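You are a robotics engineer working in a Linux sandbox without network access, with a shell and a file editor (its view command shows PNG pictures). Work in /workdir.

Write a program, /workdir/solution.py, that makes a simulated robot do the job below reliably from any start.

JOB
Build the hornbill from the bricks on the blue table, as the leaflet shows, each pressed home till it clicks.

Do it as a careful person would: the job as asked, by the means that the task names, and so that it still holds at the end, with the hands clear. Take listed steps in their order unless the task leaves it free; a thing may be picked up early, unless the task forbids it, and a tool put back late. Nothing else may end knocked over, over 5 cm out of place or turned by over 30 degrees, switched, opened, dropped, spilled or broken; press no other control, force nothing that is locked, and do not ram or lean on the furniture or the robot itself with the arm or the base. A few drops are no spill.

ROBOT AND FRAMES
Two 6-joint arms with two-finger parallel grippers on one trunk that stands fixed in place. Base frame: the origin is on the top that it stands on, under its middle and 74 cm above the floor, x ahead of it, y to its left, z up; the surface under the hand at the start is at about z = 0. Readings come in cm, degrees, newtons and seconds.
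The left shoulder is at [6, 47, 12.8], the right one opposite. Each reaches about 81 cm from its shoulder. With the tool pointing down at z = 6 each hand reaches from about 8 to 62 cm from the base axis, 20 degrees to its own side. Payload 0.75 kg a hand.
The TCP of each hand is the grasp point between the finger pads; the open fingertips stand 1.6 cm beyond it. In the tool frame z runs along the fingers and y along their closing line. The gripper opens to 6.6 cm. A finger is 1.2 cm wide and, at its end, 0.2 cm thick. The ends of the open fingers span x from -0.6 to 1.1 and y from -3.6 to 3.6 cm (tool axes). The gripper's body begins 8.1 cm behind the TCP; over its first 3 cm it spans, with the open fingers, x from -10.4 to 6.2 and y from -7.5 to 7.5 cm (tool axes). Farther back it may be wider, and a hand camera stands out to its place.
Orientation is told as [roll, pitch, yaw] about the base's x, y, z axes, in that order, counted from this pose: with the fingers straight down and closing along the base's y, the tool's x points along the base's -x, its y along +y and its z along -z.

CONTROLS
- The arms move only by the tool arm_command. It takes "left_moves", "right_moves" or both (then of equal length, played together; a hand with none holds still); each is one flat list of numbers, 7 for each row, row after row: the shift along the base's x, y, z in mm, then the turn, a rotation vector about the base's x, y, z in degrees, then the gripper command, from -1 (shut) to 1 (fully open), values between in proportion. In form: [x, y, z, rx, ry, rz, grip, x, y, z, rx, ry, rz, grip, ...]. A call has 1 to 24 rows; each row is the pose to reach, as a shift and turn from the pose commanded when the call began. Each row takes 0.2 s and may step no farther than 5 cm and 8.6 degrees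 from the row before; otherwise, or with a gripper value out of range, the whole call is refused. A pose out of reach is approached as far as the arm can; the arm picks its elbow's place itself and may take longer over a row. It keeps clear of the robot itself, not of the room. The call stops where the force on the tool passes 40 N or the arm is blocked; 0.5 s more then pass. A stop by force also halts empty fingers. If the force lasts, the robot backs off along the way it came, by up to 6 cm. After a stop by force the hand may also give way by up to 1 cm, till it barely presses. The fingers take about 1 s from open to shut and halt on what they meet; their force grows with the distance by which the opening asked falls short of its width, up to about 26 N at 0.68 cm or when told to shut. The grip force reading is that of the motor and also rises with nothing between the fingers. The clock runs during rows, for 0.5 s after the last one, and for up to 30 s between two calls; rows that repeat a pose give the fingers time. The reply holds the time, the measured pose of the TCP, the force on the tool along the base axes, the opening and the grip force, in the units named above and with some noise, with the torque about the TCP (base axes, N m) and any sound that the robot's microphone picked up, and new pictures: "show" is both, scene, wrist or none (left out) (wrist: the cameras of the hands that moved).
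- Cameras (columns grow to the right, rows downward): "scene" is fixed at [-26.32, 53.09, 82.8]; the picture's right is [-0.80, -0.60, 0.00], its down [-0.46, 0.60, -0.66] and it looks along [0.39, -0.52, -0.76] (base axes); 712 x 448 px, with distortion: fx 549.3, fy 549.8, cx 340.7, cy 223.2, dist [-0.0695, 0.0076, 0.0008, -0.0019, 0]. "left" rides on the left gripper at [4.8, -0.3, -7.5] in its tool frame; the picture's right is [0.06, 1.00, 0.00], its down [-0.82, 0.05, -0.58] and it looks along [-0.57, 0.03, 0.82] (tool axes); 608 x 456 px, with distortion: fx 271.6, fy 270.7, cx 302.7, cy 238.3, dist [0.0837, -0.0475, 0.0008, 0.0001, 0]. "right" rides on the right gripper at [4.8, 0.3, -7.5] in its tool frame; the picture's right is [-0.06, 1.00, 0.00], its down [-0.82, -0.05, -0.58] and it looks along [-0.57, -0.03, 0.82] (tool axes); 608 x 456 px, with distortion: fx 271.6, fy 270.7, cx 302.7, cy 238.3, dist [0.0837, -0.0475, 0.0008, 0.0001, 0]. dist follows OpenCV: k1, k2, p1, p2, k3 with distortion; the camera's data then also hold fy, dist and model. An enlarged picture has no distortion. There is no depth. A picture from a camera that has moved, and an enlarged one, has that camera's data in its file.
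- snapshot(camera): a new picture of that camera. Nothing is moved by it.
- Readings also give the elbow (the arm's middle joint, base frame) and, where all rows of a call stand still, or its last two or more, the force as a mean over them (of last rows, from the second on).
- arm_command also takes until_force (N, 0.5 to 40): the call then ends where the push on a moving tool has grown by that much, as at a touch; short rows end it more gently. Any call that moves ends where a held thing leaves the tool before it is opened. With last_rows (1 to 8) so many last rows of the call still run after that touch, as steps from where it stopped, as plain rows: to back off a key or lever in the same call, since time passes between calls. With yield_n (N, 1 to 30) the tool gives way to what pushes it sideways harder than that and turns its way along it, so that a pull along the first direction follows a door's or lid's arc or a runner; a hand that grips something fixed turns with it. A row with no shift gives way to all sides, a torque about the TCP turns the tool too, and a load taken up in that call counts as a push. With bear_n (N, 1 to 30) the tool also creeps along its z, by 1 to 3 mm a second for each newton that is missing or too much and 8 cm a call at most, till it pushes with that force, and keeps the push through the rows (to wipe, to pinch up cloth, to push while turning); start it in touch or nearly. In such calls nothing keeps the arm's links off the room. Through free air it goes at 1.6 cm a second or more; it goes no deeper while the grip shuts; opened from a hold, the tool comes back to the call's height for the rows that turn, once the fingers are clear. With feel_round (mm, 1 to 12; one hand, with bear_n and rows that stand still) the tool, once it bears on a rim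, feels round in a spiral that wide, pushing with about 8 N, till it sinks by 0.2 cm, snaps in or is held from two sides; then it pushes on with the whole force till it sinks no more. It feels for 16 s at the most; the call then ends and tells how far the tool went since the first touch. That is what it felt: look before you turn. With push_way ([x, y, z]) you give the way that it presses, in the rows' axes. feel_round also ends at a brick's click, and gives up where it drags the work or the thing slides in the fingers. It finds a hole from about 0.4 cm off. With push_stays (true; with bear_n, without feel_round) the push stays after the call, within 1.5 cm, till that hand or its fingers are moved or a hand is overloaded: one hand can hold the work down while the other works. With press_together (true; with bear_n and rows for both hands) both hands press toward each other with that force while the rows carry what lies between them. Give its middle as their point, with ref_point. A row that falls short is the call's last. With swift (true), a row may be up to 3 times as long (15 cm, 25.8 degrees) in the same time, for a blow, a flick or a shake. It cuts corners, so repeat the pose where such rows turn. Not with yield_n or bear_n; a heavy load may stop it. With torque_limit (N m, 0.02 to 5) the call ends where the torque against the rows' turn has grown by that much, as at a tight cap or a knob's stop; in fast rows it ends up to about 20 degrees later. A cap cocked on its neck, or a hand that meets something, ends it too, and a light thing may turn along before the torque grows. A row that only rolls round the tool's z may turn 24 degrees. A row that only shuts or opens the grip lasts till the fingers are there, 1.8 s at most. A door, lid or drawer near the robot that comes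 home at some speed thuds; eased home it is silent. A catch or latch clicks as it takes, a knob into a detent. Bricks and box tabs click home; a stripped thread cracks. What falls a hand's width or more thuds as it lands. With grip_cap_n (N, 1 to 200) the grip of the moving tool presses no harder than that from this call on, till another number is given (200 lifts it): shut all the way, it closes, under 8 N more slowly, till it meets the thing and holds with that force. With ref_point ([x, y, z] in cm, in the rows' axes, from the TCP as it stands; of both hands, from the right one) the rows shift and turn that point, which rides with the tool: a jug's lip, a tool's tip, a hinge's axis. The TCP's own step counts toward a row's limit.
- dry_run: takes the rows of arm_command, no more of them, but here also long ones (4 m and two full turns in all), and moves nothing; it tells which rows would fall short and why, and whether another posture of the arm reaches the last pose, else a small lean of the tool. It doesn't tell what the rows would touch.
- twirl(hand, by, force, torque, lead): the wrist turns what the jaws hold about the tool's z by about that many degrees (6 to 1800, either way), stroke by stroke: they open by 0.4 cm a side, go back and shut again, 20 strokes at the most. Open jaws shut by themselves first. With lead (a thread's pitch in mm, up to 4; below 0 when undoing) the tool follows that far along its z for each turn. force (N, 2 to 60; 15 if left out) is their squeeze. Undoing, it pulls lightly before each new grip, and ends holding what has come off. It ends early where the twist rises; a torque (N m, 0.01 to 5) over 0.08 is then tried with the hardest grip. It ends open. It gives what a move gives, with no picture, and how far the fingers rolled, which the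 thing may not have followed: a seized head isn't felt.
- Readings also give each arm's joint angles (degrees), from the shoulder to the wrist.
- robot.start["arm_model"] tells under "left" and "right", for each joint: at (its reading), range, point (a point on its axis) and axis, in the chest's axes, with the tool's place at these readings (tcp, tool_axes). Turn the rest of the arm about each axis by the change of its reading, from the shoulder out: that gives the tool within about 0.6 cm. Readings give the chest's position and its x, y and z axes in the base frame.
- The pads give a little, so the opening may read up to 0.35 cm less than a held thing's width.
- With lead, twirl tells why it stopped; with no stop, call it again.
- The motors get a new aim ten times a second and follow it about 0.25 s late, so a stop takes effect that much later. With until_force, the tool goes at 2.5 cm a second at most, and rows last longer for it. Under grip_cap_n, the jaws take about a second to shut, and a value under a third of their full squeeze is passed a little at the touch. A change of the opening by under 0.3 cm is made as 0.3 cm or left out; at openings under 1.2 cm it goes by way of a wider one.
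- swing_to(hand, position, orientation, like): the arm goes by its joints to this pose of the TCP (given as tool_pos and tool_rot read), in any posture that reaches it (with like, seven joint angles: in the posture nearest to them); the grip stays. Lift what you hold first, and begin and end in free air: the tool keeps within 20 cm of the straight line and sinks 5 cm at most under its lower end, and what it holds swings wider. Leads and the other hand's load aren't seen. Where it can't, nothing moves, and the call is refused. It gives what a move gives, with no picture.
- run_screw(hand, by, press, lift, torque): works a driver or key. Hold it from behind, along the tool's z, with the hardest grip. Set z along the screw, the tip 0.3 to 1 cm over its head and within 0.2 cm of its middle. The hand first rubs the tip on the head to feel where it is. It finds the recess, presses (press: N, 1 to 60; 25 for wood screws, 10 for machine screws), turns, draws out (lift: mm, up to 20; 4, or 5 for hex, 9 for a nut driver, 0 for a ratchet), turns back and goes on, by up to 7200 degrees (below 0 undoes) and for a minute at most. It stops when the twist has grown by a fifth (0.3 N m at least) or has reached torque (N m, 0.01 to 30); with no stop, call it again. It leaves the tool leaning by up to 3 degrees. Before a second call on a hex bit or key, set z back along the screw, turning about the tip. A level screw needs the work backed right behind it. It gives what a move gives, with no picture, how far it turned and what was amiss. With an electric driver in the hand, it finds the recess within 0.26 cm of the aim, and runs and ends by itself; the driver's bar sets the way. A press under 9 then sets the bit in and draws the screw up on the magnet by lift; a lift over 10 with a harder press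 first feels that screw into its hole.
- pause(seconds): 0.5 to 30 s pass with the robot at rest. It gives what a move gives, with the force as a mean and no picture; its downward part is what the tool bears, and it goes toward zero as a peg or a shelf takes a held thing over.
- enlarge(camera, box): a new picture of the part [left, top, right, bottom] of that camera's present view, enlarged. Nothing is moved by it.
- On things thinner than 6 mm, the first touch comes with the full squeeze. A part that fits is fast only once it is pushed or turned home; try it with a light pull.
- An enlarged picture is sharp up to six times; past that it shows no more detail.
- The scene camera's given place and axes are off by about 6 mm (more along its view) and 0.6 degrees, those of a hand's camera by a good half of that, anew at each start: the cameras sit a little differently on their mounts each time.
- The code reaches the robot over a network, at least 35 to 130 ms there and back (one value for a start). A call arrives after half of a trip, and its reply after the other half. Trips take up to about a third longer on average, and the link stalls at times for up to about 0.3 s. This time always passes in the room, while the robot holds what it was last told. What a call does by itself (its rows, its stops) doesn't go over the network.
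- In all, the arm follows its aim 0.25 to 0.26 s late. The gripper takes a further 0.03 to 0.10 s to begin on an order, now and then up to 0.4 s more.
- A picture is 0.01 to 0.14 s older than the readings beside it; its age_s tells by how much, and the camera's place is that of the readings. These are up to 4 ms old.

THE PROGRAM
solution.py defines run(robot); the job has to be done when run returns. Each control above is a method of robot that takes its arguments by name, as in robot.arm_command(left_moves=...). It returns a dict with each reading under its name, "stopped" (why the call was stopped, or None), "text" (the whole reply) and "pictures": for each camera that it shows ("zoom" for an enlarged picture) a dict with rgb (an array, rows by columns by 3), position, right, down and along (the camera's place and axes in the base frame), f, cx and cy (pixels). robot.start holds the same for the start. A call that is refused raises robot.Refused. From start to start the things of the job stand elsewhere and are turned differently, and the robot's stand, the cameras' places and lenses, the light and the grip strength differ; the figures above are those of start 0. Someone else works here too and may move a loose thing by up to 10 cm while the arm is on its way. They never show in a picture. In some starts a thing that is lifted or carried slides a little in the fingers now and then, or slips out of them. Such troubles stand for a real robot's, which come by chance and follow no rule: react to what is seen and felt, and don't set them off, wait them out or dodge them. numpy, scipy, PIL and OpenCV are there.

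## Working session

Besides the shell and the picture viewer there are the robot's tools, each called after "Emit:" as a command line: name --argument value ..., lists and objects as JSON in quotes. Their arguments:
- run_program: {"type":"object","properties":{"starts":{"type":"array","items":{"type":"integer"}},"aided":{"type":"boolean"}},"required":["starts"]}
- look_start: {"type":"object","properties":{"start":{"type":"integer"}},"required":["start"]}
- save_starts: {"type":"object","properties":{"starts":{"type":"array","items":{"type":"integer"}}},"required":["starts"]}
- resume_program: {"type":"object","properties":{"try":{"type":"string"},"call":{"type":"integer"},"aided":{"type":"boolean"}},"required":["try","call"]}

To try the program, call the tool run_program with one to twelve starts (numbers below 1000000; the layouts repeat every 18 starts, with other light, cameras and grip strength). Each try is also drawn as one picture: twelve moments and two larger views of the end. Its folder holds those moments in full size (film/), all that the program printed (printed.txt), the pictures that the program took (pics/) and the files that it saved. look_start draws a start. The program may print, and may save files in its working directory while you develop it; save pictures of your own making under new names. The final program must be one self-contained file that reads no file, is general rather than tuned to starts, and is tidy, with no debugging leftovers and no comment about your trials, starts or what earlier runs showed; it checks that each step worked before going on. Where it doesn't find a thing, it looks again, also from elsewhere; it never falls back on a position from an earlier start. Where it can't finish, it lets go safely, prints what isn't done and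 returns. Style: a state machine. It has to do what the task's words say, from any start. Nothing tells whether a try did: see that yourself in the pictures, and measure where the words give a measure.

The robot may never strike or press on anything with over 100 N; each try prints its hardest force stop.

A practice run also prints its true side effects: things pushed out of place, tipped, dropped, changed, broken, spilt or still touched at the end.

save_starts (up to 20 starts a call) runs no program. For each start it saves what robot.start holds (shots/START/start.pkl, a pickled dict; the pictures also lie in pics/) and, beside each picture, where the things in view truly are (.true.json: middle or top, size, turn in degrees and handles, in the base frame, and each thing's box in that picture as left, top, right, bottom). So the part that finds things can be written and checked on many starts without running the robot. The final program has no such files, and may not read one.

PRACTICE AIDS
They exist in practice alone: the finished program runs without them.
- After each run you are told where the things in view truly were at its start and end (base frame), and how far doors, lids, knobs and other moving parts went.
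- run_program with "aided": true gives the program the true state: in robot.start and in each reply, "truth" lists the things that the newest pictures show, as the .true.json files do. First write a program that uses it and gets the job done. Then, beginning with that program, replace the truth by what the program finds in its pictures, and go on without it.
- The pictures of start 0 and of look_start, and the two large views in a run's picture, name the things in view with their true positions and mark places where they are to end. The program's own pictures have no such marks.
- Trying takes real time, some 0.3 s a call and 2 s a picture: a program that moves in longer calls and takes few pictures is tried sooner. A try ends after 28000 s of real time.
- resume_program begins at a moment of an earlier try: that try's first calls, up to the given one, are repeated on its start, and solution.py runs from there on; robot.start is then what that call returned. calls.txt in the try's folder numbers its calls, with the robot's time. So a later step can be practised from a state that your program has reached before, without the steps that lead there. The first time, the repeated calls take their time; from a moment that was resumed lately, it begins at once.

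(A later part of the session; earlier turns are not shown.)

Emit:
run_program --starts '[129,130,131,133,135,138,140,141,143,148]'

```text
start 129: the program ran to its end; ended at 855 s after 659 calls; force stops 0; side effects: none; picture: runs/043_start129/film.png
truly, at the start (base frame, cm): green base plate middle [19.3, 4.5, 0.5], turned 37.0 degrees; brown two-by-four brick middle [14.0, -22.7, 1.2], turned -155.0 degrees; white two-by-two sloped brick middle [8.4, -6.8, 1.2], turned -141.0 degrees; white two-by-three brick middle [24.7, -7.7, 1.2], turned 99.0 degrees; black two-by-two sloped brick middle [4.9, 34.1, 1.2], turned 54.0 degrees; black two-by-two brick middle [7.1, 9.4, 1.2], turned 59.0 degrees; black two-by-two sloped brick middle [34.1, 16.4, 1.2], turned -147.0 degrees; black two-by-two brick middle [3.5, -27.0, 1.2], turned 142.0 degrees; yellow two-by-three sloped brick middle [18.6, -32.3, 1.2], turned 48.0 degrees; red two-by-two sloped brick middle [-1.8, 11.7, 1.2], turned 72.0 degrees; leaflet middle [45.8, -10.6, 13.3], turned -86.0 degrees
truly, at the end (base frame, cm): green base plate middle [19.0, 4.6, 0.5], turned 37.0 degrees; brown two-by-four brick middle [19.0, 4.6, 1.8], turned 37.0 degrees; white two-by-two sloped brick middle [15.2, 1.7, 1.8], turned -143.0 degrees; white two-by-three brick middle [19.7, 5.1, 3.7], turned 37.0 degrees; black two-by-two sloped brick middle [17.8, 3.6, 5.7], turned -143.0 degrees; black two-by-two brick middle [19.0, 4.6, 7.6], turned -143.0 degrees; black two-by-two sloped brick middle [16.5, 2.6, 3.7], turned -143.0 degrees; black two-by-two brick middle [20.3, 5.5, 5.7], turned 128.0 degrees; yellow two-by-three sloped brick middle [22.2, 7.0, 7.6], turned 37.0 degrees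; red two-by-two sloped brick middle [20.3, 5.6, 9.5], turned -143.0 degrees
The hornbill is built.
real 969 cpu 118 strokes 47 halts 2

start 130: the program ran to its end; ended at 1178 s after 840 calls; force stops 0; side effects: none; picture: runs/043_start130/film.png
truly, at the start (base frame, cm): green base plate middle [22.9, -11.5, 0.5], turned -110.0 degrees; brown two-by-four brick middle [33.6, -15.6, 1.2], turned 72.0 degrees; white two-by-two sloped brick middle [29.8, 1.0, 1.2], turned -139.0 degrees; white two-by-three brick middle [27.7, -39.9, 1.2], turned 31.0 degrees; black two-by-two sloped brick middle [19.0, 11.3, 1.2], turned 5.0 degrees; black two-by-two brick middle [22.1, 2.0, 1.2], turned 145.0 degrees; black two-by-two sloped brick middle [30.3, 12.0, 1.2], turned -51.0 degrees; black two-by-two brick middle [21.6, -33.0, 1.2], turned -25.0 degrees; yellow two-by-three sloped brick middle [5.1, -11.1, 1.2], turned 15.0 degrees; red two-by-two sloped brick middle [8.0, 26.3, 1.2], turned 12.0 degrees; leaflet middle [50.2, -4.7, 13.3], turned -90.0 degrees
truly, at the end (base frame, cm): green base plate middle [21.4, -14.8, 0.5], turned -107.0 degrees; brown two-by-four brick middle [21.4, -14.8, 1.8], turned 73.0 degrees; white two-by-two sloped brick middle [20.0, -19.4, 1.8], turned -107.0 degrees; white two-by-three brick middle [21.6, -14.1, 3.7], turned 73.0 degrees; black two-by-two sloped brick middle [20.5, -17.9, 3.7], turned -107.0 degrees; black two-by-two brick middle [21.4, -14.8, 7.6], turned 73.0 degrees; black two-by-two sloped brick middle [20.9, -16.3, 5.7], turned -107.0 degrees; black two-by-two brick middle [21.9, -13.3, 5.7], turned -17.0 degrees; yellow two-by-three sloped brick middle [22.6, -11.0, 7.6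], turned 73.0 degrees; red two-by-two sloped brick middle [21.9, -13.3, 9.5], turned -107.0 degrees
The hornbill is built.
real 1237 cpu 137 strokes 42 halts 4

start 131: the program ran to its end; ended at 1158 s after 864 calls; force stops 0; side effects: none; picture: runs/043_start131/film.png
truly, at the start (base frame, cm): green base plate middle [21.8, 6.4, 0.5], turned -114.0 degrees; brown two-by-four brick middle [14.9, -12.9, 1.2], turned 94.0 degrees; white two-by-two sloped brick middle [22.7, 27.1, 1.2], turned -150.0 degrees; white two-by-three brick middle [22.9, -12.0, 1.2], turned 101.0 degrees; black two-by-two sloped brick middle [19.2, 36.3, 1.2], turned -96.0 degrees; black two-by-two brick middle [9.9, 19.3, 1.2], turned 33.0 degrees; black two-by-two sloped brick middle [34.1, 22.0, 1.2], turned -171.0 degrees; black two-by-two brick middle [-0.7, -10.0, 1.2], turned -118.0 degrees; yellow two-by-three sloped brick middle [33.6, -26.0, 1.2], turned -117.0 degrees; red two-by-two sloped brick middle [9.5, 24.9, 1.2], turned 96.0 degrees; leaflet middle [53.6, 2.6, 13.3], turned -86.0 degrees
truly, at the end (base frame, cm): green base plate middle [21.0, 7.9, 0.5], turned -117.0 degrees; white two-by-two sloped brick middle [18.8, 3.7, 1.8], turned -117.0 degrees; white two-by-three brick middle [21.3, 8.7, 3.7], turned -117.0 degrees; black two-by-two sloped brick middle [5.8, -5.1, 0.6], turned 177.0 degrees; black two-by-two brick middle [21.7, 9.4, 5.7], turned 153.0 degrees; black two-by-two sloped brick middle [19.5, 5.1, 3.7], turned -117.0 degrees; black two-by-two brick middle [-0.7, -10.0, 1.2], turned -118.0 degrees; yellow two-by-three sloped brick middle [33.6, -26.0, 1.2], turned -117.0 degrees; red two-by-two sloped brick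 middle [9.5, 24.9, 1.2], turned 96.0 degrees
Not done: the black 2x2 slope took too many tries. Still to go on: black 2x2 slope, black 2x2 brick, yellow 2x3 slope, red 2x2 slope
real 1361 cpu 280 strokes 25 halts 1

start 133: the program ran to its end; ended at 1154 s after 826 calls; force stops 2, the hardest at 42 N; side effects: none; picture: runs/043_start133/film.png
truly, at the start (base frame, cm): green base plate middle [17.3, -11.1, 0.5], turned -125.0 degrees; brown two-by-four brick middle [34.5, -17.2, 1.2], turned -148.0 degrees; white two-by-two sloped brick middle [39.4, 5.8, 1.2], turned 105.0 degrees; white two-by-three brick middle [29.3, -5.6, 1.2], turned 16.0 degrees; black two-by-two sloped brick middle [35.4, 29.0, 1.2], turned -127.0 degrees; black two-by-two brick middle [35.7, 11.3, 1.2], turned 169.0 degrees; black two-by-two sloped brick middle [17.9, 2.7, 1.2], turned 85.0 degrees; black two-by-two brick middle [34.7, -26.0, 1.2], turned 156.0 degrees; yellow two-by-three sloped brick middle [3.1, -19.7, 1.2], turned 138.0 degrees; red two-by-two sloped brick middle [32.8, 16.8, 1.2], turned 159.0 degrees; leaflet middle [61.9, 5.3, 13.3], turned -88.0 degrees
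truly, at the end (base frame, cm): green base plate middle [20.0, -9.3, 0.5], turned -125.0 degrees; white two-by-two sloped brick middle [17.2, -13.2, 1.8], turned -125.0 degrees; black two-by-two sloped brick middle [19.0, -10.6, 5.7], turned -125.0 degrees; black two-by-two brick middle [20.1, -9.3, 8.0], turned -39.0 degrees; black two-by-two sloped brick middle [18.1, -11.9, 3.7], turned -125.0 degrees; yellow two-by-three sloped brick middle [3.1, -19.7, 1.2], turned 138.0 degrees; red two-by-two sloped brick middle [32.8, 16.8, 1.2], turned 159.0 degrees
Not done: the black 2x2 brick wasn't found. Still to go on: black 2x2 brick, yellow 2x3 slope, red 2x2 slope
real 1316 cpu 221 strokes 55 halts 3

start 135: the program ran to its end; ended at 1150 s after 868 calls; force stops 0; side effects: none; picture: runs/043_start135/film.png
truly, at the start (base frame, cm): green base plate middle [39.3, -6.1, 0.5], turned 123.0 degrees; brown two-by-four brick middle [23.3, -19.8, 1.2], turned 108.0 degrees; white two-by-two sloped brick middle [17.4, -0.4, 1.2], turned -141.0 degrees; white two-by-three brick middle [40.1, -23.0, 1.2], turned 174.0 degrees; black two-by-two sloped brick middle [19.1, 8.4, 1.2], turned -75.0 degrees; black two-by-two brick middle [26.2, 12.7, 1.2], turned 8.0 degrees; black two-by-two sloped brick middle [27.2, -3.1, 1.2], turned -95.0 degrees; black two-by-two brick middle [18.3, -29.1, 1.2], turned -126.0 degrees; yellow two-by-three sloped brick middle [28.8, 2.4, 1.2], turned 178.0 degrees; red two-by-two sloped brick middle [32.6, 25.1, 1.2], turned 73.0 degrees; leaflet middle [62.2, 6.5, 13.3], turned -92.0 degrees
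truly, at the end (base frame, cm): green base plate middle [36.9, -8.6, 0.5], turned 126.0 degrees; brown two-by-four brick middle [36.9, -8.6, 1.8], turned 126.0 degrees; white two-by-two sloped brick middle [39.8, -12.5, 1.8], turned -54.0 degrees; white two-by-three brick middle [36.4, -8.0, 3.7], turned 127.0 degrees; black two-by-two sloped brick middle [37.8, -9.9, 5.7], turned -53.0 degrees; black two-by-two brick middle [36.9, -8.6, 7.6], turned 36.0 degrees; black two-by-two sloped brick middle [38.8, -11.2, 3.7], turned -53.0 degrees; black two-by-two brick middle [35.9, -7.4, 5.7], turned -53.0 degrees; yellow two-by-three sloped brick middle [34.5, -5.4, 7.6], turned 127.0 degrees; red two-by-two sloped brick middle [36.7, -6.8, 10.0], turned -55.0 degrees
Not done: the red 2x2 slope wasn't found. Still to go on: red 2x2 slope
real 1298 cpu 227 strokes 40 halts 4

start 138: the program ran to its end; ended at 1406 s after 1051 calls; force stops 0; side effects: none; picture: runs/043_start138/film.png
truly, at the start (base frame, cm): green base plate middle [16.5, 20.6, 0.5], turned -78.0 degrees; brown two-by-four brick middle [34.1, -29.0, 1.2], turned -100.0 degrees; white two-by-two sloped brick middle [36.0, -1.6, 1.2], turned -97.0 degrees; white two-by-three brick middle [8.1, -14.1, 1.2], turned 55.0 degrees; black two-by-two sloped brick middle [32.4, 26.2, 1.2], turned -109.0 degrees; black two-by-two brick middle [14.7, 4.5, 1.2], turned 164.0 degrees; black two-by-two sloped brick middle [21.7, 1.7, 1.2], turned 17.0 degrees; black two-by-two brick middle [11.9, -34.8, 1.2], turned 7.0 degrees; yellow two-by-three sloped brick middle [23.2, -28.0, 1.2], turned 35.0 degrees; red two-by-two sloped brick middle [15.8, -11.6, 1.2], turned -149.0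 degrees; leaflet middle [52.2, -13.0, 13.3], turned -91.0 degrees
truly, at the end (base frame, cm): green base plate middle [14.8, 24.2, 0.5], turned -80.0 degrees; brown two-by-four brick middle [14.7, 24.2, 1.8], turned 100.0 degrees; white two-by-two sloped brick middle [15.6, 19.5, 1.8], turned -80.0 degrees; white two-by-three brick middle [14.6, 25.0, 3.7], turned -80.0 degrees; black two-by-two sloped brick middle [15.3, 21.1, 3.7], turned -80.0 degrees; black two-by-two brick middle [14.4, 25.8, 5.7], turned 100.0 degrees; black two-by-two sloped brick middle [15.0, 22.6, 5.7], turned -80.0 degrees; black two-by-two brick middle [14.7, 24.2, 7.6], turned 100.0 degrees; yellow two-by-three sloped brick middle [14.0, 28.2, 7.6], turned 100.0 degrees; red two-by-two sloped brick middle [14.4, 25.8, 9.5], turned -80.0 degrees
The hornbill is built.
real 1573 cpu 238 strokes 52 halts 5

start 140: the program ran to its end; ended at 951 s after 724 calls; force stops 0; side effects: none; picture: runs/043_start140/film.png
truly, at the start (base frame, cm): green base plate middle [38.3, 12.4, 0.5], turned -166.0 degrees; brown two-by-four brick middle [10.4, -23.8, 1.2], turned 89.0 degrees; white two-by-two sloped brick middle [24.1, -7.7, 1.2], turned -70.0 degrees; white two-by-three brick middle [27.7, -28.2, 1.2], turned -25.0 degrees; black two-by-two sloped brick middle [31.6, 43.8, 1.2], turned 113.0 degrees; black two-by-two brick middle [40.3, 23.8, 1.2], turned -99.0 degrees; black two-by-two sloped brick middle [15.7, 21.0, 1.2], turned -43.0 degrees; black two-by-two brick middle [16.7, -7.7, 1.2], turned 163.0 degrees; yellow two-by-three sloped brick middle [27.7, -20.1, 1.2], turned -47.0 degrees; red two-by-two sloped brick middle [16.1, 14.0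, 1.2], turned 112.0 degrees; leaflet middle [60.0, 6.3, 13.3], turned -95.0 degrees
truly, at the end (base frame, cm): green base plate middle [36.0, 15.9, 0.5], turned -169.0 degrees; white two-by-two sloped brick middle [31.2, 15.0, 1.8], turned -169.0 degrees; black two-by-two sloped brick middle [34.4, 15.6, 5.7], turned -169.0 degrees; black two-by-two sloped brick middle [32.8, 15.3, 3.7], turned -169.0 degrees; black two-by-two brick middle [36.0, 15.9, 7.6], turned 101.0 degrees; yellow two-by-three sloped brick middle [39.9, 16.7, 7.6], turned 11.0 degrees; red two-by-two sloped brick middle [37.5, 16.2, 9.5], turned -169.0 degrees
The hornbill is built.
real 1100 cpu 138 strokes 43 halts 2

start 141: the program ran to its end; ended at 962 s after 708 calls; force stops 1, the hardest at 40 N; side effects: none; picture: runs/043_start141/film.png
truly, at the start (base frame, cm): green base plate middle [31.3, 0.2, 0.5], turned -100.0 degrees; brown two-by-four brick middle [35.6, -42.8, 1.2], turned -118.0 degrees; white two-by-two sloped brick middle [21.1, 4.2, 1.2], turned -114.0 degrees; white two-by-three brick middle [26.9, -39.9, 1.2], turned 175.0 degrees; black two-by-two sloped brick middle [23.6, 22.2, 1.2], turned -107.0 degrees; black two-by-two brick middle [14.7, 9.7, 1.2], turned -98.0 degrees; black two-by-two sloped brick middle [25.8, 13.5, 1.2], turned -167.0 degrees; black two-by-two brick middle [21.8, -16.5, 1.2], turned -32.0 degrees; yellow two-by-three sloped brick middle [16.3, -10.1, 1.2], turned 156.0 degrees; red two-by-two sloped brick middle [41.7, 10.3, 1.2], turned -140.0 degrees; leaflet middle [53.1, -19.8, 13.3], turned -97.0 degrees
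truly, at the end (base frame, cm): green base plate middle [28.3, 5.0, 0.5], turned -104.0 degrees; brown two-by-four brick middle [28.3, 5.0, 1.8], turned 76.0 degrees; white two-by-two sloped brick middle [27.2, 0.3, 1.8], turned -104.0 degrees; white two-by-three brick middle [28.5, 5.8, 3.7], turned -104.0 degrees; black two-by-two sloped brick middle [27.5, 1.9, 3.7], turned -104.0 degrees; black two-by-two sloped brick middle [27.9, 3.4, 5.7], turned -104.0 degrees; black two-by-two brick middle [28.3, 5.0, 7.6], turned 166.0 degrees; yellow two-by-three sloped brick middle [29.3, 8.9, 7.6], turned 76.0 degrees; red two-by-two sloped brick middle [28.7, 6.5, 9.5], turned -104.0 degrees
The hornbill is built.
real 1018 cpu 102 strokes 44 halts 4

start 143: the program ran to its end; ended at 1232 s after 965 calls; force stops 0; side effects: none; picture: runs/043_start143/film.png
truly, at the start (base frame, cm): green base plate middle [30.5, -4.0, 0.5], turned -45.0 degrees; brown two-by-four brick middle [18.4, -33.0, 1.2], turned -101.0 degrees; white two-by-two sloped brick middle [7.6, 3.9, 1.2], turned -104.0 degrees; white two-by-three brick middle [29.9, -19.1, 1.2], turned 11.0 degrees; black two-by-two sloped brick middle [29.7, 16.3, 1.2], turned -173.0 degrees; black two-by-two brick middle [11.1, 30.9, 1.2], turned -47.0 degrees; black two-by-two sloped brick middle [3.7, 9.5, 1.2], turned -66.0 degrees; black two-by-two brick middle [24.5, -33.0, 1.2], turned -138.0 degrees; yellow two-by-three sloped brick middle [3.5, -20.9, 1.2], turned -65.0 degrees; red two-by-two sloped brick middle [19.4, 7.2, 1.2], turned 97.0 degrees; leaflet middle [53.8, -6.5, 13.3], turned -95.0 degrees
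truly, at the end (base frame, cm): green base plate middle [28.6, -7.4, 0.5], turned -41.0 degrees; brown two-by-four brick middle [28.6, -7.5, 1.8], turned -41.0 degrees; white two-by-two sloped brick middle [32.2, -10.6, 1.8], turned -41.0 degrees; white two-by-three brick middle [28.0, -6.9, 3.7], turned 139.0 degrees; black two-by-two sloped brick middle [31.0, -9.5, 3.7], turned -41.0 degrees; black two-by-two brick middle [28.6, -7.4, 7.6], turned -131.0 degrees; black two-by-two sloped brick middle [29.8, -8.5, 5.7], turned -41.0 degrees; black two-by-two brick middle [27.3, -6.4, 5.7], turned -41.0 degrees; yellow two-by-three sloped brick middle [25.5, -4.8, 7.6], turned 139.0 degrees; red two-by-two sloped brick middle [27.3, -6.4, 9.5], turned -41.0 degrees
The hornbill is built.
real 1377 cpu 171 strokes 53 halts 4

start 148: the program ran to its end; ended at 907 s after 723 calls; force stops 0; side effects: none; picture: runs/043_start148/film.png
truly, at the start (base frame, cm): green base plate middle [22.9, -11.5, 0.5], turned -110.0 degrees; brown two-by-four brick middle [33.6, -15.6, 1.2], turned 72.0 degrees; white two-by-two sloped brick middle [29.8, 1.0, 1.2], turned -139.0 degrees; white two-by-three brick middle [27.7, -40.0, 1.2], turned 31.0 degrees; black two-by-two sloped brick middle [19.0, 11.2, 1.2], turned 5.0 degrees; black two-by-two brick middle [22.1, 2.0, 1.2], turned 145.0 degrees; black two-by-two sloped brick middle [30.4, 12.0, 1.2], turned -51.0 degrees; black two-by-two brick middle [21.6, -33.0, 1.2], turned -25.0 degrees; yellow two-by-three sloped brick middle [5.1, -11.1, 1.2], turned 15.0 degrees; red two-by-two sloped brick middle [8.0, 26.3, 1.2], turned 12.0 degrees; leaflet middle [50.2, -4.7, 13.3], turned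 -90.0 degrees
truly, at the end (base frame, cm): green base plate middle [21.3, -16.2, 0.5], turned -105.0 degrees; brown two-by-four brick middle [21.3, -16.2, 1.8], turned 75.0 degrees; white two-by-two sloped brick middle [20.0, -20.8, 1.8], turned -105.0 degrees; white two-by-three brick middle [21.5, -15.4, 3.7], turned 75.0 degrees; black two-by-two sloped brick middle [20.5, -19.3, 3.7], turned -105.0 degrees; black two-by-two brick middle [21.7, -14.6, 5.7], turned 165.0 degrees; black two-by-two sloped brick middle [20.9, -17.7, 5.7], turned -105.0 degrees; black two-by-two brick middle [21.3, -16.2, 7.6], turned 75.0 degrees; yellow two-by-three sloped brick middle [22.4, -12.3, 7.6], turned 75.0 degrees; red two-by-two sloped brick middle [21.7, -14.6, 9.5], turned -105.0 degrees
The hornbill is built.
real 1012 cpu 115 strokes 48 halts 4
```

```bash
cd /workdir && ./build.sh && ls && wc -l src/*.py && cat build.sh && cp -r src src_v43
```

```text
1993 solution.py
build.sh
dev
pics
runs
shots
solution.py
src
src_v19
src_v22
src_v23
src_v24
src_v30
src_v34
src_v39
src_v42
start0
v
   146 src/a_geom.py
   158 src/b_fit.py
   219 src/c_arm.py
   378 src/d_find.py
   303 src/e_plan.py
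   761 src/f_job.py
  1965 total
#!/bin/bash
# ./build.sh [final | fake SEED K0]
cd /workdir
if [ "$1" = final ]; then cat src/*.py | grep -v '# dev$' > solution.py; else cat src/*.py dev/head.py > solution.py; fi
if [ "$1" = fake ]; then echo "SEED,K0=$2,$3" >> solution.py; cat dev/fake.py >> solution.py; fi
python -c "import ast;ast.parse(open('solution.py').read())"; wc -l solution.py
```

```bash
cd /workdir && sed -n 1,420p src/f_job.py
```

```text
# ----------------------------------------------------------------------------
# The job, as a state machine: each state is a method that returns the next one
# ----------------------------------------------------------------------------

COLOURS = ("brown", "white", "black", "yellow", "red")
STATIONS = [(45, 22, 0), (70, 38, 0), (25, 38, 0), (95, 30, 160), (0, 22, 0), (45, 30, 160), (48, 46, 0), (0, 38, 0)]
STUD_TOP = 0.40           # a brick's height over its seat when it stands on the studs
SEATED = 0.13             # the most that it may seem to have when it is home
PUSHES, TAMPS = (10, 15, 20, 25, 29, 32, 35, 38), (30, 35, 38, 50)              # newtons, one after the other
SURE = 0.7                # the support in a picture from which a fit is beyond doubt
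LIGHT_PUSH = 6.0          # keeps a brick down while the fingers open
MOST_STATES, MOST_ROUNDS, MOST_TAMPS = 160, 3, 3          # for each step
MOST_STROKES = 16         # before the brick is put down and taken anew


def pair_up(blobs, things, limit=6.0):
    """Which blob shows which known thing: the nearest pairs first, each used once."""
    pairs = sorted(((thing.distance_to(blob.point), i, j) for i, blob in enumerate(blobs)
                    for j, thing in enumerate(things) if thing.kind.colour == blob.colour))
    found = {}
    for distance, i, j in pairs:
        if distance < limit and things[j] not in found and blobs[i] not in found.values():
            found[things[j]] = blobs[i]
    return found


def nearest_twin(kind, place, like):
    return min((place @ twin for twin in kind.twins()), key=lambda twin: norm(turn_vector(inverse(like) @ twin)))


def is_over_studs(miss):
    """Whether a brick with this pose over its seat only needs a push; one that has gone in may sit askew."""
    return norm(miss[:2, 3]) < (0.35 if miss[2, 3] < 0.22 else 0.15) and norm(turn_vector(miss)) < 8


class Builder:
    def __init__(self, robot):
        self.robot = robot
        self.arms = [Arm(robot, side) for side in ("left", "right")]
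        self.eyes = {arm: Camera(robot, arm.side, arm) for arm in self.arms}
        self.scene = Camera(robot, "scene")
        self.table = Table(self.arms)
        self.arm = self.arms[0]            # the arm at work; the other one is parked
        self.brick, self.grip = None, None     # the brick in question, and where to grip it
        self.hold = None                   # that brick's pose in the grip's frame while it is held
        self.miss = None                   # its pose in the frame of its seat
        self.facing = None                 # the grip's pose with that brick on its seat
        self.mirages = []                  # things that a close look didn't bear out
        self.surveyed, self.trouble = False, None
        self.begin_step()

    def begin_step(self):
        self.states, self.rounds, self.strokes, self.tamps = 0, 0, 0, 0
        self.turns = 0                     # how often one arm has taken the model over from the other
        self.stations = []                 # places still to look from
        self.is_seat_free = True           # after a drop, that has to be looked at
        self.taboo = []                    # spots not to use again
        self.stud_top = STUD_TOP           # as it seems in the pictures of this seat
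        self.table.refused = []
        for arm in self.arms:
            arm.clicks = 0

    def run(self):
        state = self.prepare
        while state is not None:
            note("state", state.__name__, self.arm.side, self.table.built)  # dev
            self.states += 1
            try:
                state = state()
            except (Halted, self.robot.Refused) as halt:
                note("HALT", halt)  # dev
                state = self.recover
            if self.hold is not None and self.arm.gap < 1.5:
                state = self.dropped
            if self.states > MOST_STATES:
                state, self.trouble = None, f"the {self.step.kind.name} took too many tries"
        self.leave()

    @property
    def step(self):
        return STEPS[min(self.table.built, len(STEPS) - 1)]

    # -- Moving ---------------------------------------------------------------

    def travel(self, goal, opening=None):
        load = () if self.hold is None else carry(self.hold, self.brick.kind.hull[::3])
        self.arm.go(goal, self.table.way(self.arm, goal, load), opening=opening)

    @staticmethod
    def station(arm, inward, distance, wrist=0, height=28):
        return arm.pose_of((-np.sign(arm.shoulder[1]) * inward, distance, height, wrist, 0, 0))

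    def park(self):
        spot = self.station(self.arm, -40, 21)
        if norm(spot[:3, 3] - self.arm.pose[:3, 3]) > 3:
            self.travel(spot)

    def work_with(self, arm):
        if arm is not self.arm:
            self.park()
            self.arm = arm

    def lower(self, grip):
        """Bring the held brick down till the table bears it, let go of it and draw back."""
        arm, brick, camera = self.arm, self.brick, self.eyes[self.arm]
        self.travel(raised(grip, max(2.5, CARRY_HEIGHT - grip[2, 3])))
        self.measure_hold(camera.look(camera.WORK_BOX))
        grip = raised(grip, setting_down(brick.kind, self.hold)[1][2, 3] - grip[2, 3])
        arm.go(raised(grip, 1.2), stride=1.2)
        arm.believe()
        for depth in (0.3, 0.8, 1.3, 1.8) if brick.kind.upright is brick.kind else (-0.1,):
            arm.follow(arm.path([arm.stance(arm.aim), arm.stance(raised(grip, -depth))], 0.4))
            note("  down", arm.pose[2, 3] - arm.aim[2, 3], arm.force)  # dev
            if arm.pose[2, 3] - arm.aim[2, 3] > 0.3:
                arm.ease()
                break
        self.table.bricks.append(standing(brick.kind, arm.pose @ self.hold))
        opening, self.hold = opening_for(brick.kind, inverse(self.hold)), None
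        arm.set_fingers(opening)
        arm.go(raised(backed(arm.pose, 3.5), 1.5), stride=1.2)

    def push_home(self, height, pushes, is_done):
        """Push straight down on a brick that stands so high over its seat, harder and harder till that is done."""
        arm, force = self.arm, 0.0
        home = raised(arm.pose, -height)
        for most in pushes:
            arm.push(home, force, most)
            force, height = most, arm.pose[2, 3] - home[2, 3]
            note("  push", most, arm.force, height, "click" * self.has_clicked())  # dev
            if is_done(force, height):
                break
        arm.push(raised(home, max(height, 0)), force, min(force, LIGHT_PUSH))

    def draw_nearer(self):
        """Slide the model in by the brick that is still held, if the steps to come are hard to reach."""
        model = self.table.model
        tops = np.array([model.place @ step.seat @ pose(FINGERS_DOWN, (step.kind.grip, 0, GRIP_HEIGHT + HOVER))
                         for step in STEPS[self.table.built:]])
        nearest = max(self.arms, key=lambda arm: arm.spare_reach(tops))
        lack, before = SPARE_REACH + 2.0 - nearest.spare_reach(tops), self.arm.pose
        if lack > 0.7:
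            note("  NEARER", lack)  # dev
            shift = min(lack, 3.5) * unit((nearest.shoulder - model.place[:3, 3]) * (1, 1, 0))
            self.arm.go(pose(pos=shift) @ before, stride=0.4)
            model.place = pose(pos=(*step_between(before, self.arm.pose)[:2], 0)) @ model.place

    def has_clicked(self):
        return sum(arm.clicks for arm in self.arms) > 0

    # -- Looking --------------------------------------------------------------

    def look(self, camera, box=None, for_model=False):
        """A new picture without the held brick and, unless it is wanted, without the model."""
        view = camera.look(box)
        if self.hold is not None and camera.arm is self.arm:
            view.valid &= ~outline_mask(view, [self.brick.kind.hull], camera.mount @ self.hold)
        if not for_model:
            self.mask_model(view)
        return view

    def mask_model(self, view):
        model = self.table.model
        if model and model.kind.steps:
            hulls = [step.hull + 0.5 * unit(step.hull - step.hull.mean(0)) for step in model.kind.steps]
            view.valid &= ~outline_mask(view, hulls, inverse(view.pose) @ model.place)

    def screens(self, view):
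        """The model's bricks, as they stand before a camera."""
        model = self.table.model
        return [(solid, inverse(view.pose) @ model.place @ seat) for solid, seat in model.kind.parts[1:]]

    def examine(self, camera, blob, view=None):
        """The kind and place of what a blob shows, from an enlarged picture; None if it is no part."""
        is_model, model = blob.colour == "green", self.table.model
        if view is None or not blob.whole:
            view = self.look(camera, camera.box_round(blob.point, 11.0 if is_model else 5.5), is_model)
            blobs = [other for other in find_blobs(view, [blob.colour]) if norm(other.point - blob.point) < 4]
            if not blobs:
                return None
            blob = min(blobs, key=lambda other: norm(other.point - blob.point))
        kinds = [MODELS[self.table.built]] if is_model else [kind for kind in BRICKS if kind.colour == blob.colour]
        found = identify(view, blob, kinds, [(model.kind, inverse(view.pose) @ model.place)] if is_model and model else ())
        if self.surveyed and not is_model:
            tipped = [tipped for kind in kinds for tipped in kind.tipped()]
            on_plate = model and model.distance_to(blob.point) < 10
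            for others, lean in [(tipped, 0), (kinds, 22), (tipped, 22)][:3 if on_plate else 1]:
                other = identify(view, blob, others, lean=lean) if found[0] < 0.74 else found
                found = other if other[0] > max(found[0] + 0.03, 0.66) else found
        score, kind, place = found
        note("seen", camera.name, kind.name, turn_vector(kind.rest), score, (view.pose @ place)[:3, 3], yaw_of(view.pose @ place), angle_between((view.pose @ place)[:3, 2], UP))  # dev
        place = view.pose @ place
        return (kind, place) if score > 0.45 and (camera is self.scene or abs(place[2, 3]) < 3) else None

    def take_stock(self, camera):
        """Add to what is known all that this camera shows."""
        table, view = self.table, self.look(camera, for_model=True)
        for colours in (["green"] * (table.model is None), COLOURS):
            if colours is COLOURS:
                self.mask_model(view)
            blobs = find_blobs(view, colours)
            known = pair_up(blobs, table.bricks).values()
            for blob in blobs:
                if blob in known or pair_up([blob], self.mirages, 2.0) or (blob.colour == "green" and table.model):
                    continue
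                found = self.examine(camera, blob)
                if found:
                    eye, middle = view.pose[:3, 3], carry(found[1], found[0].middle)
                    spot = eye + (middle - eye) * (eye[2] - found[0].middle[2]) / (eye[2] - middle[2])
                    thing = Thing(found[0], flat_pose(*spot[:2], yaw_of(found[1])), camera if camera.arm is None else None)
                    if blob.colour == "green":
                        table.model = thing
                    else:
                        table.bricks.append(thing)

    def locate(self, thing):
        """Find a thing with the hand's camera, where it is thought to be or near by, and measure it."""
        camera, is_model = self.eyes[self.arm], thing is self.table.model
        close = camera.box_round(thing.place[:3, 3], thing.kind.radius + 3.5)
        for box in (close, None):
            view = self.look(camera, box, is_model)
            blobs = find_blobs(view, [thing.kind.colour])
            pairs = pair_up(blobs, [thing] if is_model else self.table.bricks)
            strange = [blob for blob in blobs if blob not in pairs.values()]
            for blob in [pairs[thing]] if thing in pairs else strange:
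                found = self.examine(camera, blob, view if box else None)
                if found:
                    self.learn(thing, *found)
                    return True
        place = self.sight(thing, self.look(camera, close, is_model), 2.5, least=SURE)       # its blob may have run into another
        if place is not None:
            self.learn(thing, thing.kind, place)
        return place is not None

    def learn(self, thing, kind, place):
        """Take over a close look's result; it also tells how far off the arm and the scene camera are."""
        arm, table = self.arm, self.table
        in_grip = inverse(arm.pose) @ nearest_twin(kind, place, thing.place)
        if kind.upright is kind:
            arm.level_by(place)
        place = arm.pose @ in_grip
        shift = step_between(thing.place, place)
        note("learn", kind.name, shift[[0, 1, 5]], "lean", arm.lean_error, arm.rise_error)  # dev
        if thing.seen_by is self.scene and norm(shift[:2]) < 3.5 and abs(shift[5]) < 8:
            move = pose(pos=(*shift[:2], 0))
            self.scene.first.pose = move @ self.scene.first.pose
            table.leaflet = None if table.leaflet is None else move @ table.leaflet
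            for other in table.bricks + [table.model]:
                if other and other.seen_by is self.scene:
                    other.place = move @ other.place
        thing.kind, thing.place, thing.seen_by = kind, place, arm
        if thing is not table.model:
            table.bricks = [other for other in table.bricks if other is thing
                            or other.kind.colour != kind.colour or other.distance_to(place[:3, 3]) > 2.5]

    def sight(self, thing, view, width, screens=(), least=0.5):
        """A thing's place by a close picture, if it is still within width of where it was."""
        support, place = track(view, thing.kind.parts, inverse(view.pose) @ thing.place, width, screens=screens)
        shift = step_between(thing.place, view.pose @ place)
        note("  sight", support, shift)  # dev
        if support < SURE:                 # rows of studs look alike, so the fit may be a row out
            best, other = max((track(view, thing.kind.parts, place @ pose(pos=(x * PITCH, y * PITCH, 0)), 0.3, screens=screens)
                               for x, y in ((1, 0), (-1, 0), (0, 1), (0, -1))), key=lambda result: result[0])
            note("  row", best)  # dev
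            if best > max(SURE, support + 0.08):
                return view.pose @ other
        is_near = norm(shift[:2]) < 1.2 * width and norm(shift[3:]) < 10
        return view.pose @ place if is_near and support > least + 0.05 * np.sign(norm(shift[:3]) - 0.3) else None

    def measure_hold(self, view):
        """Find the held brick between the fingers; it may have slid or turned there."""
        mount, parts, screens = self.eyes[self.arm].mount, self.brick.kind.parts, self.screens(view)
        expected, results = edge_count(view, parts, mount @ self.hold, screens), []
        for pitch in (0, -15, 15, -30, 30):
            guess = mount @ pose(turn([0, pitch, 0])) @ self.hold
            support, place = track(view, parts, guess, 0.9, (0.6, 0.6, 0.6, 5, 5, 5), screens)
            support *= min(1, 1.2 * edge_count(view, parts, place, screens) / expected)
            change = step_between(self.hold, inverse(mount) @ place)
            has_stayed = norm(change[:3]) < 0.15 and norm(change[3:]) < 2
            is_seen = support > (0.38 if has_stayed else 0.5)
            results.append((support - 0.004 * norm(change[3:]), is_seen, inverse(mount) @ place))
            if support > (0.55 if has_stayed else 0.75):
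                break
        _, is_seen, hold = max(results, key=lambda result: result[0])
        note("  hold", _, step_between(self.hold, hold), inverse(hold)[:3, 3])  # dev
        if is_seen:
            self.hold = hold
        return is_seen

    def measure_miss(self):
        """See in one picture both the held brick and the model, and so the brick's pose over its seat."""
        camera, model, place = self.eyes[self.arm], self.table.model, None
        view = camera.look(camera.WIDE_BOX if faces_camera(self.hold) else camera.WORK_BOX)
        if self.measure_hold(view):
            place = self.sight(model, view, 0.65, [(self.brick.kind.solid, camera.mount @ self.hold)])
        model.place = model.place if place is None else place
        self.miss = inverse(model.place @ self.step.seat) @ self.arm.pose @ self.hold
        note("  MISS", 10 * self.miss[:3, 3], turn_vector(self.miss), "F", self.arm.force, "lag", 10 * step_between(self.arm.aim, self.arm.pose)[:3])  # dev
        return place is not None

    def measure_seat(self):
        """See the brick, which has been let go, on the model; and so its pose over its seat."""
        camera, model, step = self.eyes[self.arm], self.table.model, self.step
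        view = camera.look(camera.WORK_BOX)
        whole = self.sight(Thing(MODELS[self.table.built + 1], model.place), view, 0.65)
        if whole is None:
            return False
        whole = inverse(view.pose) @ whole
        brick, support = fit_edges(view, step.kind.parts, whole @ step.seat, (0.1, 0.1, 0.3, 1, 1, 1), (8, 5, 3, 2),
                                   [(solid, whole @ seat) for solid, seat in model.kind.parts[1:]])
        rest = fit_edges(view, model.kind.parts, whole, (0.2, 0.2, 0.2, 1, 1, 1), (6, 3, 2), [(step.kind.solid, brick)])[0]
        if support.mean() > 0.5:
            model.place, self.miss = view.pose @ whole, inverse(rest @ step.seat) @ brick
        note("  HOME", support.mean(), 10 * self.miss[:3, 3], turn_vector(self.miss), self.has_clicked())  # dev
        return support.mean() > 0.5

    def search_seat(self):
        """The brick, if it has fallen onto the model near its seat."""
        camera, model, step = self.eyes[self.arm], self.table.model, self.step
        view, results = camera.look(camera.box_round(carry(model.place @ step.seat, step.kind.middle), 6.0)), []
        screens, seat = self.screens(view), inverse(view.pose) @ model.place @ step.seat
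        for pitch, yaw in product((0, -14, 14), (0, -20, 20)):
            guess = seat @ pose(turn([0, pitch, yaw]), STUD_TOP * UP)
            support, place = track(view, step.kind.parts, guess, 1.8, (1, 1, 0.5, 8, 8, 12), screens)
            free, whole = (edge_count(view, step.kind.parts, place, each) for each in (screens, ()))
            is_loose = not self.table.is_built_in(step.kind, view.pose @ place)
            results.append((is_loose * support * min(1, 1.2 * free / whole), view.pose @ place))
        score, place = max(results, key=lambda result: result[0])
        note("  ON SEAT", score, 10 * (inverse(model.place @ step.seat) @ place)[:3, 3], turn_vector(inverse(model.place @ step.seat) @ place))  # dev
        return Thing(step.kind, place, self.arm) if score > SURE else None

    def find_leaflet(self, camera):
        view = camera.look()
        if camera is self.scene:           # the first picture fills in what the dark arms hide now
            first, now = (cv2.GaussianBlur(each.rgb.mean(2), (0, 0), 1.5) for each in (camera.first, view))
            view.rgb = np.where((first > 1.6 * now)[..., None], camera.first.rgb, view.rgb)
        score, place = find_leaflet(view)
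        note("leaflet", score, place[:2, 3], yaw_of(place))  # dev
        if score > 2.4:
            self.table.leaflet = place

    # -- Deciding -------------------------------------------------------------

    def is_all_found(self):
        """Whether the model and all bricks are known; after the first survey, those of the next one's colour."""
        colours = [brick.kind.colour for brick in self.table.bricks]
        needed = [step.kind.colour for step in STEPS[self.table.built:]]
        return self.table.model and all(colours.count(colour) >= needed.count(colour)
                                        for colour in (needed[:1] if self.surveyed else needed))

    def plan_round(self):
        """Lay out one more round of places to look from, unlike the last; False if there have been enough."""
        if self.rounds == MOST_ROUNDS:
            return False
        arms, shift = sorted(self.arms, key=lambda arm: arm is not self.arm), self.rounds
        self.stations = [(arm, self.station(arm, inward + 11 * shift, distance + 3 * shift, wrist - 50 * shift, 24))
                         for half in (STATIONS[:3], STATIONS[3:]) for arm in arms for inward, distance, wrist in half]
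        self.rounds, self.mirages = self.rounds + 1, [] if self.rounds else self.mirages
        return True

    def candidates(self):
        """The bricks for the next step or, failing that, those that a close look may show to be."""
        kind, bricks = self.step.kind, self.table.bricks
        return [brick for brick in bricks if brick.kind.upright is kind] or \
               [brick for brick in bricks if brick.kind.colour == kind.colour and brick.seen_by not in self.arms]

    def seating_hold(self, kind, hold):
        """The hold with which a brick can go straight onto its seat; None if it is better put down first."""
        if kind is not self.step.kind:
            return None
        strain, twin = self.table.seating(self.arm, self.step, hold)
        return twin if strain < self.table.easiest_seating(self.step)[0] + DETOUR + 0.5 else None

    # -- The states -----------------------------------------------------------

    def prepare(self):
        """Draw both arms back, set up their cameras and find the leaflet."""
        for arm in self.arms:
            bearing, distance, height, wrist = arm.stance(arm.pose)[:4]
            arm.go(self.station(arm, -40, 21), [np.array([bearing, min(distance, 38), max(height, 24), wrist, 0, 0]),
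                                                np.array([bearing, 24, 28, 0, 0, 0])], opening=FULL_GAP)
        for arm in self.arms:
            self.arm = arm
            for inward in (0, 30):
                if self.eyes[arm].calibrate():
                    break
                arm.go(self.station(arm, inward, 24))
            self.park()
        self.find_leaflet(self.scene)
        return self.survey

    def survey(self):
        """Look for what is missing: with the scene camera, then with the hands from place to place."""
        self.park()
        self.take_stock(self.scene)
        while not self.is_all_found() and (self.stations or self.plan_round()):
            arm, spot = self.stations.pop(0)
            if self.table.strain(arm, [spot], FULL_GAP, self.table.obstacles()) < 1:
                self.work_with(arm)
                self.travel(spot, FULL_GAP)
                for camera in (self.scene, self.eyes[arm]):
                    if self.table.leaflet is None:
                        self.find_leaflet(camera)
                    self.take_stock(camera)
            self.surveyed |= not self.stations
        self.surveyed = True
        if self.table.model and self.candidates():
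            return self.choose
        self.trouble = f"the {self.step.kind.name if self.table.model else 'base plate'} wasn't found"
        return None

    def choose(self):
        """Decide which brick to take next, with which arm, and how."""
        table = self.table
        if table.built == len(STEPS):
            return None
        if self.hold is not None:
            return self.deliver
        wanted = self.candidates()
```

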